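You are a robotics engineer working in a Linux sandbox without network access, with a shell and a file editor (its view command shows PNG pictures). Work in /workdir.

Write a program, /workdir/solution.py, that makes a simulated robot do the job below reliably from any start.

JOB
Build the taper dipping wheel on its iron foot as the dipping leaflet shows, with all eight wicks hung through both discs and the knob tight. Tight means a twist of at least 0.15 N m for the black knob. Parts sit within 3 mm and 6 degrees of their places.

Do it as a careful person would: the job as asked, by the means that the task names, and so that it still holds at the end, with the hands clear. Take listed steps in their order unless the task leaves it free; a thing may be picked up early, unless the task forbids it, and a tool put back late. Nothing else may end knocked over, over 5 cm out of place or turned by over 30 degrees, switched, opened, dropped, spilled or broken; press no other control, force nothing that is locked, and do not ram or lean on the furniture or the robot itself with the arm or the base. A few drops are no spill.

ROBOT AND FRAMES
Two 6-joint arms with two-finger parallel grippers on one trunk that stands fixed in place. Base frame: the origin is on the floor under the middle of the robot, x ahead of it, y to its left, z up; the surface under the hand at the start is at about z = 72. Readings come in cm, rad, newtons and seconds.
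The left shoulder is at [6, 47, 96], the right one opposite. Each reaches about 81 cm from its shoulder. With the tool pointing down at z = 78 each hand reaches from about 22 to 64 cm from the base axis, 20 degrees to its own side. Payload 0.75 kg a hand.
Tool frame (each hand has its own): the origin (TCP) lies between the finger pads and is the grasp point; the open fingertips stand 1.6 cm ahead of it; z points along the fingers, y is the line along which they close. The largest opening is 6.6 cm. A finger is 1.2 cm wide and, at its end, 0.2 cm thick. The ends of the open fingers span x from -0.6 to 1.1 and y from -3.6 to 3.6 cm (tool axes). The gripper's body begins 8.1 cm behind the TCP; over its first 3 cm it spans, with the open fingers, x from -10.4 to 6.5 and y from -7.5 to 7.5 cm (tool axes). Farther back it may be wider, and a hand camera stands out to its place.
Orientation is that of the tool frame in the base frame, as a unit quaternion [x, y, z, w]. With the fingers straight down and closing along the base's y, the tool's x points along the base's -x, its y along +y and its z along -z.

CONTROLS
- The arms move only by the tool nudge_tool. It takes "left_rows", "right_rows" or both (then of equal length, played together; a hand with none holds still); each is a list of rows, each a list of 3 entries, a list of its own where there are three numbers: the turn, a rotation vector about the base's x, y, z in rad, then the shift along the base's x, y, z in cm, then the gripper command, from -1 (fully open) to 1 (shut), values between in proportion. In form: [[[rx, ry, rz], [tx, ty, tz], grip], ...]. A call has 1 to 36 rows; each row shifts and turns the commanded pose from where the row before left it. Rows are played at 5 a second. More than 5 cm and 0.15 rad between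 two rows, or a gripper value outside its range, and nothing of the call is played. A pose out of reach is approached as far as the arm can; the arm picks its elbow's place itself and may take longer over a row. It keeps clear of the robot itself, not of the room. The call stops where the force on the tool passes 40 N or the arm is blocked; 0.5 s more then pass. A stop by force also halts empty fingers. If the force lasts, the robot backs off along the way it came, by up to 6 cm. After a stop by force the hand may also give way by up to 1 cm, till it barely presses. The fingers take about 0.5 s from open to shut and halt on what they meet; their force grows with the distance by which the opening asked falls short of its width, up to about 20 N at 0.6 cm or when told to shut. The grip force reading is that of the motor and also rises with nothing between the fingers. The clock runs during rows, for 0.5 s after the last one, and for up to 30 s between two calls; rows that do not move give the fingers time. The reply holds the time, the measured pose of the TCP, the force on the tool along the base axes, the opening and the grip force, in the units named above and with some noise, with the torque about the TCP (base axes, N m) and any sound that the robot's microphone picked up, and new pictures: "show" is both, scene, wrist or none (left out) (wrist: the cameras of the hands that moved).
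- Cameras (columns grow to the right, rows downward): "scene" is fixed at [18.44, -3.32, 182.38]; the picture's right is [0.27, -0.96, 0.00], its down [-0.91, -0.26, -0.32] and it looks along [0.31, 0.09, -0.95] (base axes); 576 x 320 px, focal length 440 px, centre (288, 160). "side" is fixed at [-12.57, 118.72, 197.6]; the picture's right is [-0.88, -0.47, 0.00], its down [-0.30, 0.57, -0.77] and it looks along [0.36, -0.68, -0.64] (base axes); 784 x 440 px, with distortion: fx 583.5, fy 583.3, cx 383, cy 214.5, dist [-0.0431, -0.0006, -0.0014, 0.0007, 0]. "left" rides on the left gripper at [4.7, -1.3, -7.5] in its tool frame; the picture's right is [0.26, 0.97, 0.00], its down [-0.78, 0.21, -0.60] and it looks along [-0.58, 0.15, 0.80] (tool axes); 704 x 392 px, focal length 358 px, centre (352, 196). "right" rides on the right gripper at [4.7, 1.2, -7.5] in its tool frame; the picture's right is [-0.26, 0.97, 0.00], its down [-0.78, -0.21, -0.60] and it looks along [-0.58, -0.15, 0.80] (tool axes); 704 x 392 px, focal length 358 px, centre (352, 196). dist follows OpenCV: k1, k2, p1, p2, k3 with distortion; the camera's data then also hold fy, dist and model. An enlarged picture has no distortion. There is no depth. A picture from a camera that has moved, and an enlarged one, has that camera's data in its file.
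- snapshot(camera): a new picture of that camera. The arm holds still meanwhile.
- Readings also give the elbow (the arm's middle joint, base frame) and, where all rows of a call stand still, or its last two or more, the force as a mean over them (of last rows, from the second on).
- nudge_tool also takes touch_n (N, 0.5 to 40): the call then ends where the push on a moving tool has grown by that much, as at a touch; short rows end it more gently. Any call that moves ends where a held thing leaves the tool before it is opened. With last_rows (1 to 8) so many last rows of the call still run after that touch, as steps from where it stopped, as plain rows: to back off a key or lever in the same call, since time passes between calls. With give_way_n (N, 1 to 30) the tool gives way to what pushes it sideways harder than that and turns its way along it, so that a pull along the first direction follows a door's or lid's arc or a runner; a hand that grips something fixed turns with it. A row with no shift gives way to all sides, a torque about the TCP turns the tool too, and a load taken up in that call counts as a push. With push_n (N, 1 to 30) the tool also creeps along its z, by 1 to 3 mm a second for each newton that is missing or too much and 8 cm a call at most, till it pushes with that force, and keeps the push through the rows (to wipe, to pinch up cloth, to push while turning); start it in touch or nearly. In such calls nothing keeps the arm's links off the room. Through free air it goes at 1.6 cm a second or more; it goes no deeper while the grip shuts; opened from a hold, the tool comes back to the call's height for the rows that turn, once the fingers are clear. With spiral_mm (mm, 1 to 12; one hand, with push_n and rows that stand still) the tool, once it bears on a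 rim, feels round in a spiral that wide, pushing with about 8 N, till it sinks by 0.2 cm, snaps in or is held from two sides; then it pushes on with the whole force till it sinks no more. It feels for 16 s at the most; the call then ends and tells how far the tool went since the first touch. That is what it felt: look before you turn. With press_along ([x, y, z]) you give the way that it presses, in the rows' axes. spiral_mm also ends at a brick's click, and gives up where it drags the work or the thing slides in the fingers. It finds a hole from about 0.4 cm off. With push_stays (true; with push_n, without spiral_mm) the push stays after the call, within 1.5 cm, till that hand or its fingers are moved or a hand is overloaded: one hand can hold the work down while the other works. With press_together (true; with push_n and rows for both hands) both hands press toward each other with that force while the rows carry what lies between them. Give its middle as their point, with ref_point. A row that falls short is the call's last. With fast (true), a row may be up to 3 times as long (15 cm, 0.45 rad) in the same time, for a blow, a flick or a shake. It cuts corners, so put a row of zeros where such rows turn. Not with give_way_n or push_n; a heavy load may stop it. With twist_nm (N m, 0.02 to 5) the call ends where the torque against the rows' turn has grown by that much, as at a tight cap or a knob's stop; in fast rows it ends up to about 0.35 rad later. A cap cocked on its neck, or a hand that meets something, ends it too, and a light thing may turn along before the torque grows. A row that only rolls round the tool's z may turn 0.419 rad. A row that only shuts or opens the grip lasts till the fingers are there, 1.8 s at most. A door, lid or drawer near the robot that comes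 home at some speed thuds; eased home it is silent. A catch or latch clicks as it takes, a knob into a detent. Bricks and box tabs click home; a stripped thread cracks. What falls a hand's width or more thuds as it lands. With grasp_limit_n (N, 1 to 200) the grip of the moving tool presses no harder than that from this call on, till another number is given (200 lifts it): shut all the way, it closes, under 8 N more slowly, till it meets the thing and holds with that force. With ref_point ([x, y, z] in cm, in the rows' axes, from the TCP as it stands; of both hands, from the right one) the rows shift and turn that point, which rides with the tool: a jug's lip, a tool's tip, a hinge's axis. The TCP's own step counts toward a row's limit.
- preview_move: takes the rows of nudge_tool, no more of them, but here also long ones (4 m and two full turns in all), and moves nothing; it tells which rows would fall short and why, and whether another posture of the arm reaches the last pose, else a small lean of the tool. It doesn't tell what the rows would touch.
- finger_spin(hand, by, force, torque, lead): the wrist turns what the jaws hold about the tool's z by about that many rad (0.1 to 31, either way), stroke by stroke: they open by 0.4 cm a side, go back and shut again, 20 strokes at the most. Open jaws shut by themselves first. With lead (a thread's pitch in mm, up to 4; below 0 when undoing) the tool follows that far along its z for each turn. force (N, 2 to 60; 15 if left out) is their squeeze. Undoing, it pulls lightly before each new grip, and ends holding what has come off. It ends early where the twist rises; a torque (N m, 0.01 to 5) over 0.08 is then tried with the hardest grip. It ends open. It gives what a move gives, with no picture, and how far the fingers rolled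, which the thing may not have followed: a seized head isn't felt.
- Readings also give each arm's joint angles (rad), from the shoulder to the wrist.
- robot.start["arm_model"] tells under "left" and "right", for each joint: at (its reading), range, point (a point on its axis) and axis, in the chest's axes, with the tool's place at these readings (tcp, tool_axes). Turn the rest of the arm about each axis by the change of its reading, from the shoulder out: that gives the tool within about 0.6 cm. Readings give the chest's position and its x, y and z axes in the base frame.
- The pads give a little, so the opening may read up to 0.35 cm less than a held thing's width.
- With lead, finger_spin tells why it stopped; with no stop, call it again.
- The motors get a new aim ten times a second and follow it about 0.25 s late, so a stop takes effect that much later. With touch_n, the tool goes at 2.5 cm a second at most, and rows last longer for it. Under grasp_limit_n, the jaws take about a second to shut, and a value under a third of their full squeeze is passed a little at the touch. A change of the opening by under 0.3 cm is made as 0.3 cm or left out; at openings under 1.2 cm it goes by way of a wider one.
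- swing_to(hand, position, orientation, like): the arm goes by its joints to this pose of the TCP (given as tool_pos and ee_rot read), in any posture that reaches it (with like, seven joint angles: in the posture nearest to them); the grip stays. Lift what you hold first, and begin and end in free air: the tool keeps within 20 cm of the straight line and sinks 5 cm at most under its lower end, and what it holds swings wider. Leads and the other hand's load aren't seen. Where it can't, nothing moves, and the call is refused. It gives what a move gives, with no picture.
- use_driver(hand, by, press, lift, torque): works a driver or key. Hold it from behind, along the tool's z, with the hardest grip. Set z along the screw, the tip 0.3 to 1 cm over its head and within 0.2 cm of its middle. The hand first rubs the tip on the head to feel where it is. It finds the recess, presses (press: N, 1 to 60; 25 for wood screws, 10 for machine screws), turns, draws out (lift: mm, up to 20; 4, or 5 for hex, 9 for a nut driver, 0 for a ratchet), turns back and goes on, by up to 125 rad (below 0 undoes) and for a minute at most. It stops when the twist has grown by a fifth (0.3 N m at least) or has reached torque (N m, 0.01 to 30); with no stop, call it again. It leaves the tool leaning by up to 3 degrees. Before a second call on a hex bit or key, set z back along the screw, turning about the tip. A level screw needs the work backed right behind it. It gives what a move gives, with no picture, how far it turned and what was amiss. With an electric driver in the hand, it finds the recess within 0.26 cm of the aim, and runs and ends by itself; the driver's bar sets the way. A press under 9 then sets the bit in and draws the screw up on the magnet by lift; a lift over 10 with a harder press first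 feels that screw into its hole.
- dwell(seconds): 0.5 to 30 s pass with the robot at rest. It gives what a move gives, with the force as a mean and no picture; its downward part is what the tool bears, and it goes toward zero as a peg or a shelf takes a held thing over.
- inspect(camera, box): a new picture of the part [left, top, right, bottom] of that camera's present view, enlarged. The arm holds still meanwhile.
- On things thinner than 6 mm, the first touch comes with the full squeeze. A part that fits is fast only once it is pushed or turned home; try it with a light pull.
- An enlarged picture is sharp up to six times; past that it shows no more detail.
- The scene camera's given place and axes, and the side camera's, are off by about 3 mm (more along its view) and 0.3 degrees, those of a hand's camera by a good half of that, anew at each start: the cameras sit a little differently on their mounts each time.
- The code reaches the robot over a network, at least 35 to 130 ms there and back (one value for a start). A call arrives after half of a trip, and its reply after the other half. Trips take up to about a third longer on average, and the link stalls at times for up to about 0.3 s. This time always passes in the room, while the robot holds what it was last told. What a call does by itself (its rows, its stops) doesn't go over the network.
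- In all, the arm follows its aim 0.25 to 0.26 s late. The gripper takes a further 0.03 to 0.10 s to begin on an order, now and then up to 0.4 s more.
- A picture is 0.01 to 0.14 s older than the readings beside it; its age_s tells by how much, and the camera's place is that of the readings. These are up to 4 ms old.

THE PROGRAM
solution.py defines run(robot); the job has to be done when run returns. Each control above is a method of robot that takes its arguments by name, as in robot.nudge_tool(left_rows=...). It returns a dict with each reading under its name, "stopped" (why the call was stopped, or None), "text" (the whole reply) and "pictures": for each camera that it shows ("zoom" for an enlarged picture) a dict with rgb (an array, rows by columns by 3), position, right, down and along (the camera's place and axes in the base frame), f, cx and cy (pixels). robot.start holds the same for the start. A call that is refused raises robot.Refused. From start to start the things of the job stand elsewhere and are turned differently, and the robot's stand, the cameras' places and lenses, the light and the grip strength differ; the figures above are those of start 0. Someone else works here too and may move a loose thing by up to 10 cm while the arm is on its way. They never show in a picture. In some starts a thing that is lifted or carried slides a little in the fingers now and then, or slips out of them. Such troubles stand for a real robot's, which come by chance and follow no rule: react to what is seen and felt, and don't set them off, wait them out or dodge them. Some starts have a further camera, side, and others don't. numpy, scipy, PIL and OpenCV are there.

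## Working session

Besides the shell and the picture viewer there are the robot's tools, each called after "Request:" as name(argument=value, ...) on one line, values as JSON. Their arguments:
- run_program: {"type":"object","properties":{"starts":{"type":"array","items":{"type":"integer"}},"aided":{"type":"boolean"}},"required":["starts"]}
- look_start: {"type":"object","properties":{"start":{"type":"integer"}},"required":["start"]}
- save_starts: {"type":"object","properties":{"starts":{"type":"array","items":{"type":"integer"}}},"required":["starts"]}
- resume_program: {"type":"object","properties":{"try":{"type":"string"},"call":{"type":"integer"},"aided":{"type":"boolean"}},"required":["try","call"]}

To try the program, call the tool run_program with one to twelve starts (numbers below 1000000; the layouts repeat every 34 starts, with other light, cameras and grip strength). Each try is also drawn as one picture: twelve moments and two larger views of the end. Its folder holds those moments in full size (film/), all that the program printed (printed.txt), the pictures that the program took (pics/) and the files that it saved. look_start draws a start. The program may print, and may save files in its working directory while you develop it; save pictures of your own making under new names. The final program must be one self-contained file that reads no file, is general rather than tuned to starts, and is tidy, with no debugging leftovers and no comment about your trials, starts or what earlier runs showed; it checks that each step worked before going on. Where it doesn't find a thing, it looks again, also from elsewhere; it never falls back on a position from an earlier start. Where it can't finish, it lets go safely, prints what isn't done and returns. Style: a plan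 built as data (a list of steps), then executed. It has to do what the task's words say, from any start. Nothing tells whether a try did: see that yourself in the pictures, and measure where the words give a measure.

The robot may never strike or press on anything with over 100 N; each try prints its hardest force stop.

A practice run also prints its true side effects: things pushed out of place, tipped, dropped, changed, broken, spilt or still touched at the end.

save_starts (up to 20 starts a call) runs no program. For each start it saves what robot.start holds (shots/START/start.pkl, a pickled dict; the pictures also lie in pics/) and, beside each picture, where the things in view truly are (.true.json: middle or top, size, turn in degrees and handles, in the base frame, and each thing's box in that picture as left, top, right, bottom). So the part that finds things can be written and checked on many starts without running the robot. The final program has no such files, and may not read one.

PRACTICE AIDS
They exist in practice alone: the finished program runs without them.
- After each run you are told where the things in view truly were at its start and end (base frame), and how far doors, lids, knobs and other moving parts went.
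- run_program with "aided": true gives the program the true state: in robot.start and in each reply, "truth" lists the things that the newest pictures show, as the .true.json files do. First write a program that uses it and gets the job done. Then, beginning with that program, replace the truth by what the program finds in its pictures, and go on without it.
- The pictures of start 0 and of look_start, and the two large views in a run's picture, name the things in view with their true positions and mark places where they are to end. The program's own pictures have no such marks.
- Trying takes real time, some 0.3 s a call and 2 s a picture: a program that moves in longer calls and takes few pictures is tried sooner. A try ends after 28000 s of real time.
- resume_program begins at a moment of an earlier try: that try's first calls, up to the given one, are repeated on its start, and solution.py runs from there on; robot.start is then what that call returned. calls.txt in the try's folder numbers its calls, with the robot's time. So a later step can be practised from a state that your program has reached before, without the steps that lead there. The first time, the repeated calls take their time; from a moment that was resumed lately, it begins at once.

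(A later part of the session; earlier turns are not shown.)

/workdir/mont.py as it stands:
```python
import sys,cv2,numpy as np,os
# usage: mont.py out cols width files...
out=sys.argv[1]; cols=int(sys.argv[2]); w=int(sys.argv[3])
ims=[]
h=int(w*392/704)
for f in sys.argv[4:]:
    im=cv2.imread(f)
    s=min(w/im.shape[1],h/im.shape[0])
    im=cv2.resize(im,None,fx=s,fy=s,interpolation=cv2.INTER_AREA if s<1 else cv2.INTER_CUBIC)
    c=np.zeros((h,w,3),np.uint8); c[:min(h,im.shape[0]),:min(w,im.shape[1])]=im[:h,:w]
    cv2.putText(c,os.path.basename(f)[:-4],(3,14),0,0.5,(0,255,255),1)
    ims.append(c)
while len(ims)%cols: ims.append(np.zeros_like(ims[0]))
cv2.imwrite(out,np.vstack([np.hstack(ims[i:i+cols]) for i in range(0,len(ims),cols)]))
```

```bash
cd /workdir && sed -n '/post left/,$p' runs/010_start7/say.txt | cut -c1-150 | grep -v '^  File\|^    [a-z~]'; ls runs/010_start7/v*.jpg | tail -14 | tr '\n' ' '; python3 mont.py /tmp/m.png 4 500 $(ls runs/010_start7/v*.jpg | tail -16)
```

```text
[30 29s] post left lean 58 drop 0.0 0.3s
[32 35s] study left reach 0.49 0.1s
      post         ok  share 0.81 n 212 moved [-0.    0.02  0.  ] 1.9deg  err [-0.55 -0.09 -0.03] yaw 1.9 tilt 0.4/0
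      rack         ok  share 0.75 n 140 moved [-0.01  0.02 -0.  ] 0.0deg  err [-0.5  -0.11  0.01] yaw -0.2 tilt 0.1/0
[38 44s] opening 1.31 err [-0.54 -0.05  0.  ] yaw 0.9 tilt 0.3/0
[41 53s] study right reach 0.72 0.1s
      post         ok  share 0.78 n 180 moved [ 0.05  0.14 -0.08] 0.2deg  err [-0.39 -0.15 -0.02] yaw 0.8 tilt 0.3/0
      foot         ok  share 0.83 n 140 moved [-0.01  0.03 -0.  ] 0.0deg  err [-0.43 -0.08  0.05] yaw 0.1 tilt 0.1/0
[43 55s] study right reach 0.34 0.1s
      post         ok  share 0.71 n 186 moved [ 0.03  0.01 -0.02] 0.1deg  err [-0.37 -0.12 -0.05] yaw 0.8 tilt 0.4/0
      foot         ok  share 0.87 n 129 moved [ 0.01 -0.   -0.  ] 0.0deg  err [-0.42 -0.08  0.04] yaw 0.1 tilt 0.1/0
[43 55s] in hand moved [ 0.    0.   -0.    0.04  0.06  0.07] doubt 0.03388447018665709 rel [-0.04 -0.09  3.43] rot [-0.2 -0.1 -0.2]
[44 56s] before settle rel [0.   0.02 2.75] rot [ 0.1 -0.6  0.3]
[44 56s] settled rel [0.   0.02 2.75] rot [ 0.1 -0.6  0.3] [-4.4  7.5  2.3]
[45 58s] down to 2.25 rel [ 0.03 -0.03  2.21] rot [-0.2  0.1 -0.1] [-5.8 10.6  0.9] 1.31
[46 59s] down to 1.80 rel [ 0.09 -0.02  1.73] rot [-0.  -0.5  0.1] [ 1.3 -1.1  1.7] 1.31
[47 61s] down to 1.20 rel [0.12 0.08 1.54] rot [ 0.1 -0.4 -0.2] [-1.1 -0.8  1.8] 1.31
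[48 61s] study right reach 0.40 0.1s
      post         ok  share 0.81 n 176 moved [-0.05  0.03 -0.03] 0.5deg  err [-0.36 -0.14  0.03] yaw 0.5 tilt 0.3/0
      foot         ok  share 0.90 n 127 moved [-0. -0.  0.] 0.0deg  err [-0.43 -0.08  0.05] yaw 0.0 tilt 0.1/0
[48 61s]    seen rel [0.09 0.03 1.51] rot [-0.1 -0.2 -0.6]
[49 63s] down to 0.00 rel [0.12 0.11 0.42] rot [ 0.2 -0.2 -0.3] [-7.6 10.6  4.7] 1.31
[50 65s] down to -0.30 rel [0.12 0.12 0.42] rot [ 0.2 -0.1 -0.1] [-4.3  3.6  4.8] 1.31
[51 65s] study right reach 0.39 0.1s
      post         ok  share 0.84 n 166 moved [-0.09  0.04  0.03] 0.7deg  err [-0.44 -0.09 -0.02] yaw -0.4 tilt 0.5/0
      foot         ok  share 0.88 n 160 moved [ 0.  0. -0.] 0.0deg  err [-0.42 -0.08  0.05] yaw 0.0 tilt 0.1/0
[51 65s]    seen rel [0.09 0.03 0.46] rot [-0.3  0.2 -0.5]
[54 68s] study right reach 0.44 0.1s
      foot         ok  share 0.83 n 166 moved [ 0.  0. -0.] 0.0deg  err [-0.42 -0.08  0.04] yaw 0.0 tilt 0.1/0
      post         ok  share 0.67 n 184 moved [ 0.02 -0.04 -0.06] 1.3deg  err [-0.38 -0.27 -0.54] yaw -0.6 tilt 1.2/0
[54 68s]    final True rel [ 0.04  0.02 -0.06] rot [-0.1  1.2 -0.6] err [-0.38 -0.27 -0.54] yaw -0.6 tilt 1.2/0
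[54 68s] red disc right lean 42 drop 0.0 0.7s
[57 79s] study right reach 0.45 0.1s
      red disc     ok  share 0.88 n 729 moved [-0.03  0.02 -0.01] 0.2deg  err [-0.42 -0.1  -0.01] yaw 0.6 tilt 0.0/0
[63 88s] opening 2.86 err [-0.37 -0.16 -0.02] yaw 0.5 tilt 0.3/0
[66 97s] study left reach 0.53 0.1s
      red disc     ok  share 0.86 n 589 moved [-0.12 -0.05 -0.07] 0.5deg  err [-0.45 -0.12 -0.03] yaw 0.1 tilt 0.9/1
      post         ok  share 0.70 n  92 moved [-0.04  0.02 -0.01] 0.6deg  err [-0.43 -0.15 -0.56] yaw -0.3 tilt 0.6/0
[68 101s] study left reach 0.37 0.1s
      red disc     ok  share 0.83 n 523 moved [-0.02  0.04 -0.02] 0.2deg  err [-0.46 -0.08 -0.04] yaw 0.2 tilt 0.8/1
      post         ok  share 0.67 n  89 moved [-0.04  0.    0.01] 0.4deg  err [-0.48 -0.1  -0.55] yaw -0.1 tilt 0.3/0
[68 101s] in hand moved [0.   0.01 0.   0.11 0.01 0.  ] doubt 0.039459685938560154 rel [-0.34 -0.17 13.36] rot [ 0.2 -0.5 -0.7]
[69 103s] before settle rel [ 0.05 -0.   10.46] rot [-0.2  0.2  0.2]
[71 105s] settled rel [-0.01 -0.01 10.76] rot [-0.2 -0.  -0.2] [-0.7 -1.6  0.4]
[72 106s] down to 10.25 rel [-0.01  0.04 10.1 ] rot [-0.   0.1 -0. ] [-6.8 -6.5  0.1] 2.86
[73 107s] down to 9.80 rel [0.01 0.09 9.77] rot [-0.3 -0.2 -0. ] [1.7 1.9 2.3] 2.86
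[74 109s] down to 9.20 rel [-0.03  0.04  9.26] rot [-0.3 -0.1  0.3] [-8.9 -7.   0.1] 2.86
[75 109s] study left reach 0.33 0.1s
      red disc     ok  share 0.88 n 503 moved [-0.    0.03  0.04] 0.2deg  err [-0.5  -0.02 -0.01] yaw 0.1 tilt 0.0/0
      post         ok  share 0.79 n  24 moved [-0.01 -0.    0.  ] 0.0deg  err [-0.48 -0.1  -0.55] yaw -0.1 tilt 0.3/0
[75 109s]    seen rel [-0.    0.04  9.29] rot [-0.2  0.1  0.2]
[76 111s] down to 7.40 rel [0.06 0.04 7.54] rot [-0.2 -0.2  0.4] [0.7 1.2 1.7] 2.86
[77 113s] down to 5.40 rel [-0.02  0.06  5.41] rot [-0.2 -0.1  0.1] [0.9 1.4 2.9] 2.86
[78 115s] down to 3.40 rel [-0.05  0.06  3.11] rot [0.1 0.1 0.2] [-6.5 -2.8  0.5] 2.86
[79 117s] down to 1.40 rel [ 0.06 -0.11  1.38] rot [0.  0.1 0.3] [-5.9 -3.5  1.6] 2.86
[80 119s] down to 0.00 rel [ 0.15 -0.07  0.47] rot [-0.1 -0.1  0.3] [-2.8 -4.   7. ] 2.86
[81 121s] down to -0.30 rel [ 0.2  -0.11  0.46] rot [-0.1 -0.4  0.2] [-3.  -3.6  8.7] 2.86
[82 121s] study left reach 0.36 0.1s
      red disc     ok  share 0.89 n 450 moved [-0.04  0.04  0.02] 1.5deg  err [-0.51  0.06 -0.02] yaw 0.1 tilt 1.3/1
      post         ok  share 0.59 n  53 moved [-0.   -0.01 -0.  ] 0.2deg  err [-0.59 -0.18 -0.55] yaw -0.0 tilt 0.3/1
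[82 121s]    seen rel [ 0.23 -0.08  0.48] rot [0.8 0.7 0.1]
[85 124s] study left reach 0.30 0.2s
      foot         ok  share 0.87 n  90 moved [-0. -0.  0.] 0.0deg  err [-0.53 -0.01  0.05] yaw 0.1 tilt 0.2/0
      post         ok  share 0.76 n  95 moved [-0.    0.05 -0.02] 0.1deg  err [-0.5  -0.03 -0.57] yaw 0.1 tilt 0.2/0
      red disc     NO  share 0.21 n 539 moved [-0.01  0.05 -0.02] 0.1deg  err [-0.51 -0.03 -0.52] yaw 0.1 tilt 0.2/0
[85 124s]    final False rel [0. 0. 0.] rot [ 0. -0.  0.] err [-0.51 -0.03 -0.52] yaw 0.1 tilt 0.2/0
[85 124s] sleeve right lean 42 drop 0.0 0.7s
[87 129s] study right reach 0.27 0.0s
      sleeve       ok  share 0.93 n 309 moved [ 0.01  0.01 -0.01] 0.2deg  err [-0.44  0.01 -0.01] yaw 0.1 tilt 0.3/0
[93 137s] opening 2.65 err [-0.42  0.03  0.04] yaw 0.1 tilt 0.3/0
[96 146s] study left reach 0.57 0.1s
      sleeve       ok  share 0.90 n 116 moved [-0.09  0.03 -0.12] 0.7deg  err [-0.52 -0.   -0.15] yaw 0.3 tilt 0.5/0
      post         NO  share 0.22 n 122 moved [-0.01  0.    0.  ] 0.0deg  err [-0.2  -0.32 -0.57] yaw 0.1 tilt 0.2/4
[98 149s] study left reach 0.45 0.1s
      sleeve       ok  share 0.84 n  87 moved [ 0.05 -0.08  0.09] 0.3deg  err [-0.48 -0.08 -0.05] yaw 0.1 tilt 0.6/0
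      post         ok  share 0.67 n 123 moved [-0.03  0.02  0.  ] 0.1deg  err [-0.25 -0.29 -0.57] yaw 0.1 tilt 0.2/4
[100 152s] study left reach 0.42 0.1s
      sleeve       ok  share 0.94 n 181 moved [-0.02  0.01 -0.  ] 0.3deg  err [-0.5  -0.06 -0.03] yaw 0.4 tilt 0.6/0
      post         NO  share 0.06 n 123 moved [-0.02  0.01 -0.  ] 0.0deg  err [-0.26 -0.28 -0.57] yaw 0.1 tilt 0.2/4
[102 156s] study left reach 0.40 0.1s
      sleeve       ok  share 0.88 n 117 moved [ 0.02 -0.02 -0.01] 0.1deg  err [-0.49 -0.07 -0.03] yaw 0.4 tilt 0.6/0
      post         ok  share 0.69 n 121 moved [-0.01  0.01  0.01] 0.1deg  err [-0.28 -0.26 -0.56] yaw 0.1 tilt 0.2/4
[102 156s] Traceback (most recent call last):
         ~~~^^^^^^^^^^^^
<run_path>.Trouble: the sleeve cannot be seen over its seat

[102 156s] cpu 16
runs/010_start7/v0048_025.jpg runs/010_start7/v0051_026.jpg runs/010_start7/v0054_027.jpg runs/010_start7/v0057_028.jpg runs/010_start7/v0066_029.jpg runs/010_start7/v0068_030.jpg runs/010_start7/v0075_031.jpg runs/010_start7/v0082_032.jpg runs/010_start7/v0085_033.jpg runs/010_start7/v0087_034.jpg runs/010_start7/v0096_035.jpg runs/010_start7/v0098_036.jpg runs/010_start7/v0100_037.jpg runs/010_start7/v0102_038.jpg 
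```

View /tmp/m.png

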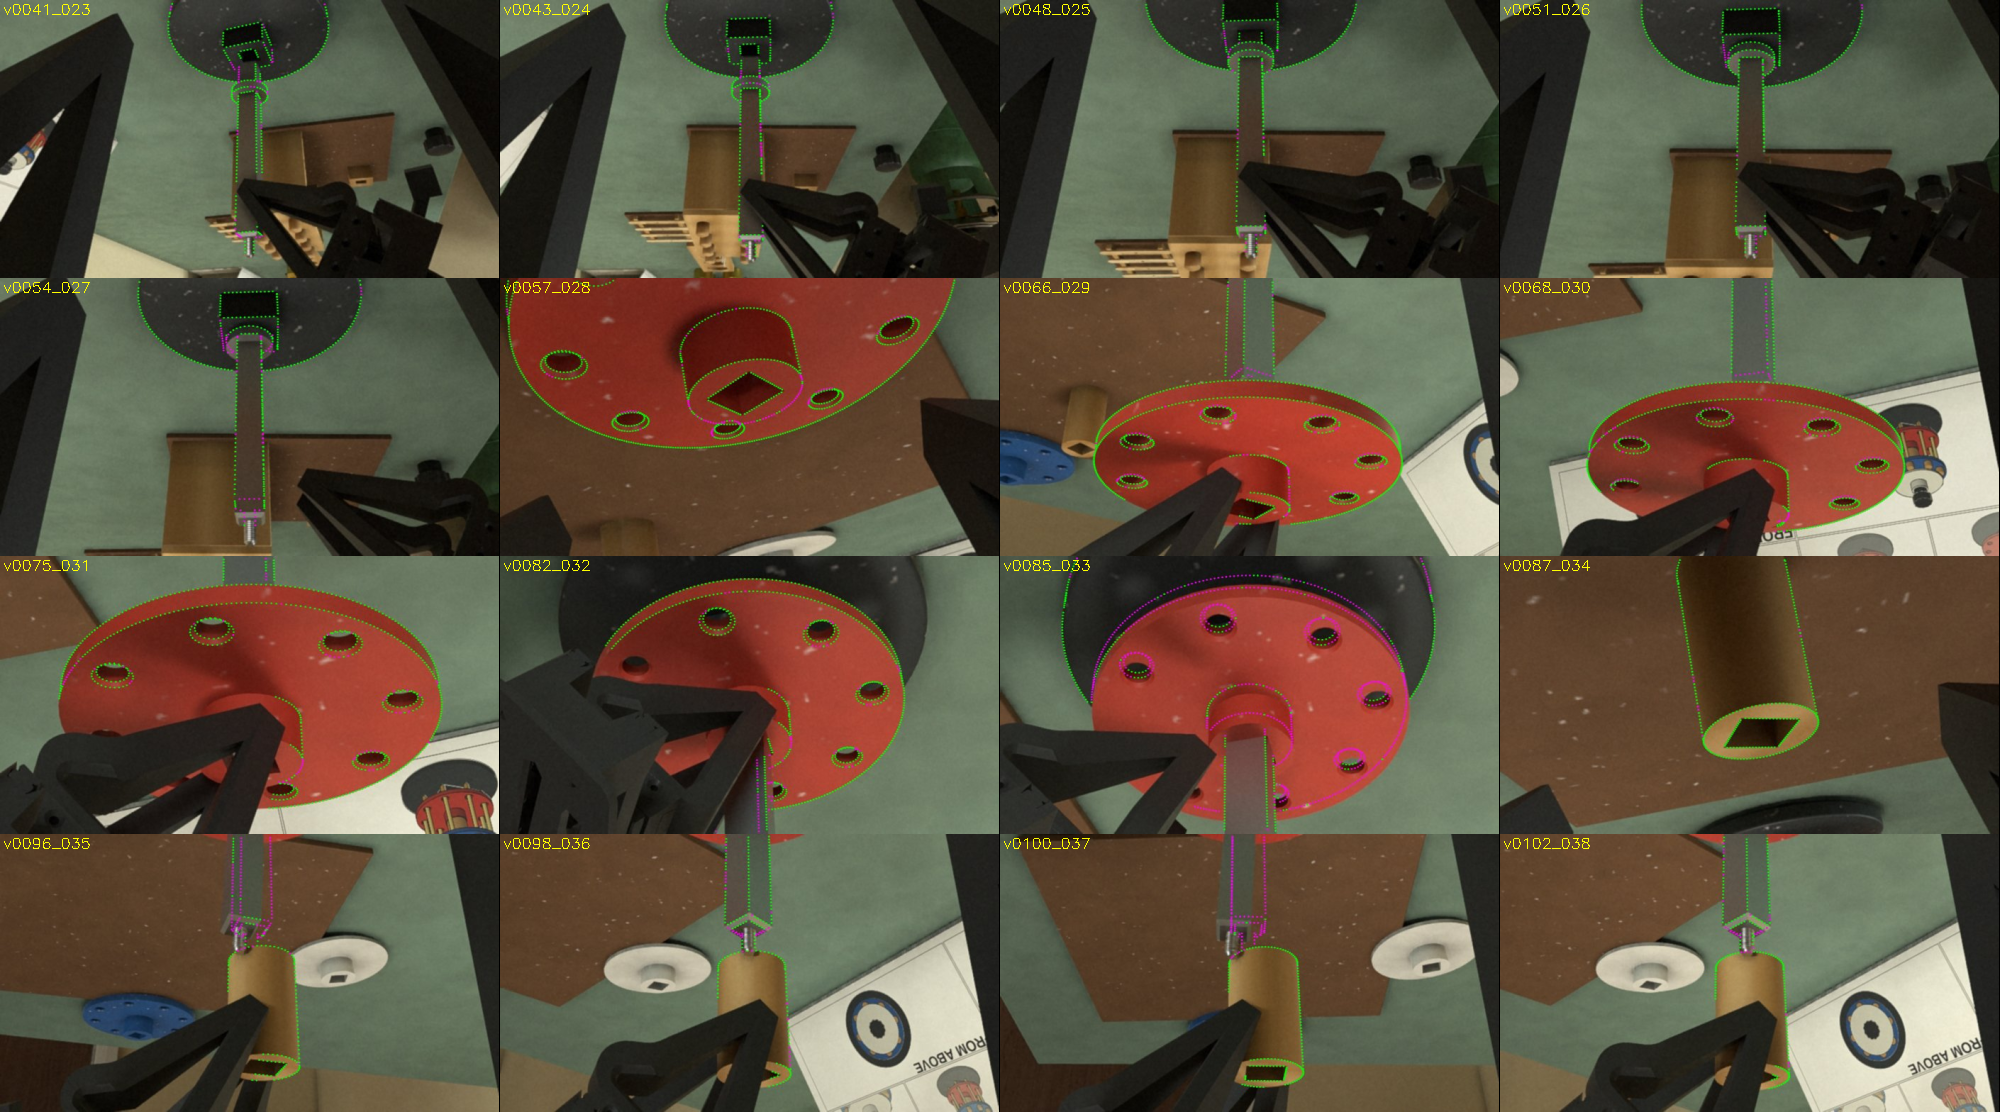

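```bash
cd /workdir && wc -l src/*.py dev/*.py && cat build.py && cat src/a_geom.py src/b_shape.py
```

```text
   87 src/a_geom.py
  171 src/b_shape.py
  118 src/c_parts.py
   61 src/c_parts_kinds.py
  204 src/d_fit.py
   84 src/e_arm.py
  120 src/f_belief.py
  141 src/g_hand.py
  146 src/h_move.py
  229 src/i_look.py
  138 src/j_work.py
   48 dev/dims.py
   43 dev/fitarm.py
   94 dev/hooks.py
   51 dev/kin.py
   32 dev/lib.py
   28 dev/replay.py
   45 dev/x_a.py
   19 dev/x_find.py
   23 dev/x_survey.py
 1882 total
"""build.py [dev MAIN.py | final]"""
import sys,glob
src=''.join(open(f).read() for f in sorted(glob.glob('/workdir/src/*.py')))
if sys.argv[1]=='dev':
    src+='\n\n'+open('/workdir/dev/hooks.py').read()
    for f in sys.argv[2:]: src+='\n\n'+open(f).read()
    src+='\n\nrun=logged(run)\n'
open('/workdir/solution.py','w').write(src)
compile(src,'solution.py','exec'); print(len(src.splitlines()),'lines')
"""Builds the taper dipping wheel with two camera-guided arms.  Units: cm, rad, N."""
import functools
import itertools
from dataclasses import dataclass, field

import cv2
import numpy as np
from scipy.linalg import block_diag
from scipy.spatial import ConvexHull
from scipy.spatial.transform import Rotation

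DEG = np.pi / 180
UP = np.array([0.0, 0.0, 1.0])


# ---------------------------------------------------------------- rigid motions

def pose(rotation=None, place=None):
    m = np.eye(4)
    if rotation is not None:
        m[:3, :3] = rotation
    if place is not None:
        m[:3, 3] = place
    return m


def shift(x=0.0, y=0.0, z=0.0):
    return pose(place=(x, y, z))


def turn_y(angle):
    c, s = np.cos(angle), np.sin(angle)
    return np.array([[c, 0, s, 0], [0, 1, 0, 0], [-s, 0, c, 0], [0, 0, 0, 1.0]])


def turn_z(angle):
    c, s = np.cos(angle), np.sin(angle)
    return np.array([[c, -s, 0, 0], [s, c, 0, 0], [0, 0, 1, 0], [0, 0, 0, 1.0]])


def inverse(m):
    return pose(m[:3, :3].T, -m[:3, :3].T @ m[:3, 3])


def carry(m, points):
    return np.asarray(points) @ m[:3, :3].T + m[:3, 3]


def nudged(m, twist):
    """The pose turned about its own origin and shifted; the twist is in base axes."""
    rotation = cv2.Rodrigues(np.array(twist[:3], float))[0]
    return pose(rotation @ m[:3, :3], m[:3, 3] + twist[3:])


def between(a, b):
    """The twist that nudges pose a to pose b."""
    return np.r_[Rotation.from_matrix(b[:3, :3] @ a[:3, :3].T).as_rotvec(), b[:3, 3] - a[:3, 3]]


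def unit(v):
    return v / (np.linalg.norm(v, axis=-1, keepdims=True) + 1e-12)


def wrap(angle, period=2 * np.pi):
    return (angle + period / 2) % period - period / 2


def yaw_of(m):
    return np.arctan2(m[1, 0] - m[0, 1], m[0, 0] + m[1, 1])


def tilt_of(m):
    return np.arccos(np.clip(m[2, 2], -1, 1))


def spread(turn, place):
    """A covariance of a twist; each argument is one deviation or three."""
    return np.diag(np.r_[np.broadcast_to(turn, 3), np.broadcast_to(place, 3)] ** 2)


def both(m):
    """Carries a twist from a pose's own axes to the base axes."""
    return np.kron(np.eye(2), m[:3, :3])


def raised(m, height):
    return shift(z=height) @ m


# ---------------------------------------------------------------- solids and shapes

FINE_STEP = 0.18


class Block:
    """A convex solid, given by its corners."""

    def __init__(self, corners):
        self.corners = np.asarray(corners, float)
        self.planes = np.unique(ConvexHull(self.corners).equations.round(6), axis=0)

    def skin(self, step):
        """Points along the solid's edges and diagonals."""
        faces = ConvexHull(self.corners).simplices
        pairs = {tuple(sorted((f[k - 1], f[k]))) for f in faces for k in range(3)}
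        return np.vstack([np.linspace(a, b, int(np.linalg.norm(b - a) / step) + 2)
                          for a, b in self.corners[list(pairs)]])

    def distance(self, points):
        return (points @ self.planes[:, :3].T + self.planes[:, 3]).max(-1)

    def hides(self, eye, points, grow):
        height = self.planes[:, :3] @ eye + self.planes[:, 3] - grow
        rate = (points - eye) @ self.planes[:, :3].T
        reach = -height / np.where(np.abs(rate) < 1e-9, 1e-9, rate)
        enter = np.where(rate < 0, reach, 0).max(1)
        leave = np.where(rate >= 0, reach, 1).min(1)
        return np.maximum(enter, 0) < np.minimum(leave, 1)


def box(x, y, z):
    return Block(list(itertools.product(x, y, z)))


class Drum:
    """A solid cylinder about the z axis."""

    def __init__(self, radius, low, high):
        self.radius, self.low, self.high = radius, low, high
        self.corners = self.skin(max(high - low, radius / 2))

    def skin(self, step):
        angles = np.linspace(0, 2 * np.pi, max(6, int(2 * np.pi * self.radius / min(step, self.radius / 2))), endpoint=False)
        levels = np.linspace(self.low, self.high, int((self.high - self.low) / step) + 2)
        return np.array([[self.radius * np.cos(a), self.radius * np.sin(a), z] for a in angles for z in levels])

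    def distance(self, points):
        out = np.hypot(points[..., 0], points[..., 1]) - self.radius
        over = np.maximum(self.low - points[..., 2], points[..., 2] - self.high)
        return np.where((out > 0) & (over > 0), np.hypot(out, over), np.maximum(out, over))

    def hides(self, eye, points, grow):
        ray = points - eye
        a = ray[:, 0] ** 2 + ray[:, 1] ** 2 + 1e-12
        b = ray[:, :2] @ eye[:2]
        gap = b * b - a * (eye[:2] @ eye[:2] - (self.radius + grow) ** 2)
        root = np.sqrt(np.maximum(gap, 0))
        rise = np.where(np.abs(ray[:, 2]) < 1e-9, 1e-9, ray[:, 2])
        low, high = (self.low - grow - eye[2]) / rise, (self.high + grow - eye[2]) / rise
        enter = np.maximum(np.maximum((-b - root) / a, np.minimum(low, high)), 0)
        leave = np.minimum(np.minimum((-b + root) / a, np.maximum(low, high)), 1)
        return (gap > 0) & (enter < leave)


class Shape:
    """The edges that a thing shows in a picture, and the solids that it fills.

    An edge that lies in a recess has a `mouth`: the height at which its visibility is judged.
    An edge's `worth` tells how surely it shows; a `fine` one counts only in a close view.
    The true edges may waver round these by the shape's `slack`.
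    """

    def __init__(self, *solids, slack=0.0):
        self.solids, self.slack = list(solids), slack
        self.rings, self.lines, self.flanks, self.shoulders = [], [], [], []
        self.cache = {}

    def corners(self):
        return np.vstack([solid.corners for solid in self.solids])

    def skin(self):
        return np.unique(np.vstack([s.skin(np.clip(np.ptp(s.corners, axis=0).min() / 2, 0.8, 2.0))
                                    for s in self.solids]).round(2), axis=0)

    def ball(self):
        """The middle and the radius of a ball round the solids."""
        middle = (self.corners.min(0) + self.corners.max(0)) / 2
        return middle, np.linalg.norm(self.corners - middle, axis=1).max()

    def distance(self, points):
        return np.min([solid.distance(points) for solid in self.solids], axis=0)

    def ring(self, radius, z, centre=(0, 0), mouth=None, worth=1.0, fine=False):
        self.rings.append((radius, z, centre, z if mouth is None else mouth, worth, fine))

    def line(self, a, b, mouth=None, worth=1.0, fine=False):
        self.lines.append((np.array(a, float), np.array(b, float), mouth, worth, fine))

    def outline(self, x, y, z, **more):
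        corners = [(x[0], y[0], z), (x[1], y[0], z), (x[1], y[1], z), (x[0], y[1], z)]
        for k in range(4):
            self.line(corners[k - 1], corners[k], **more)

    def square(self, half, z, **more):
        self.outline((-half, half), (-half, half), z, **more)

    def uprights(self, x, y, z, **more):
        for a, b in itertools.product(x, y):
            self.line((a, b, z[0]), (a, b, z[1]), **more)

    def flank(self, radius, low, high, radius_high=None, worth=1.0):
        self.flanks.append((radius, low, radius if radius_high is None else radius_high, high, worth))

    def shoulder(self, radius, top, rounding, worth=1.0):
        self.shoulders.append((radius - rounding, top - rounding, rounding, worth))

    def fixed_edges(self, step):
        if step not in self.cache:
            rows = [np.zeros((0, 8))]
            for radius, z, centre, mouth, worth, fine in self.rings:
                if fine and step > FINE_STEP:
                    continue
                a = np.linspace(0, 2 * np.pi, max(8, int(2 * np.pi * radius / step)), endpoint=False)
                c, s, one = np.cos(a), np.sin(a), np.ones_like(a)
                rows.append(np.c_[centre[0] + radius * c, centre[1] + radius * s, z * one,
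                                  -s, c, 0 * one, mouth * one, worth * one])
            rows += [self.along(a, b, step, mouth, worth) for a, b, mouth, worth, fine in self.lines
                     if not fine or step <= FINE_STEP]
            self.cache[step] = np.vstack(rows)
        return self.cache[step]

    @staticmethod
    def along(a, b, step, mouth, worth):
        count = max(2, int(np.linalg.norm(b - a) / step))
        points = a + np.outer((np.arange(count) + 1) / (count + 1), b - a)
        one = np.ones(count)
        return np.c_[points, np.outer(one, unit(b - a)),
                     points[:, 2] if mouth is None else mouth * one, worth * one]

    def edges(self, eye, step):
        """Rows of point, tangent, mouth and worth of the edges that face an eye in the shape's frame."""
        rows = [self.fixed_edges(step)]
        bearing, far = np.arctan2(eye[1], eye[0]), np.hypot(eye[0], eye[1]) + 1e-9
        for r0, z0, r1, z1, worth in self.flanks:
            cosine = (r0 + (r1 - r0) * (eye[2] - z0) / (z1 - z0)) / far
            if abs(cosine) < 0.9:
                for a in (bearing + np.arccos(cosine), bearing - np.arccos(cosine)):
                    c, s = np.cos(a), np.sin(a)
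                    rows.append(self.along(np.array([r0 * c, r0 * s, z0]), np.array([r1 * c, r1 * s, z1]),
                                           step, None, worth))
        for radius, z, rounding, worth in self.shoulders:
            a = np.linspace(0, 2 * np.pi, max(8, int(2 * np.pi * radius / step)), endpoint=False)
            out = np.c_[np.cos(a), np.sin(a), 0 * a]
            core, tangent = radius * out + z * UP, np.cross(UP, out)
            normal = unit(np.cross(tangent, core - eye))
            normal *= np.sign(((out + UP) * normal).sum(1))[:, None]
            points = core + rounding * normal
            skyline = (normal[:, 2] > 0) & ((normal * out).sum(1) > 0)
            rows.append(np.c_[points, tangent, points[:, 2], worth + 0 * a][skyline])
        rows = np.vstack(rows)
        probes = rows[:, [0, 1, 6]]
        seen = (rows[:, 6] - rows[:, 2]) * (eye[2] - rows[:, 6]) >= 0
        for solid in self.solids:
            seen &= ~solid.hides(eye, probes, -0.02)
        return rows[seen]
```

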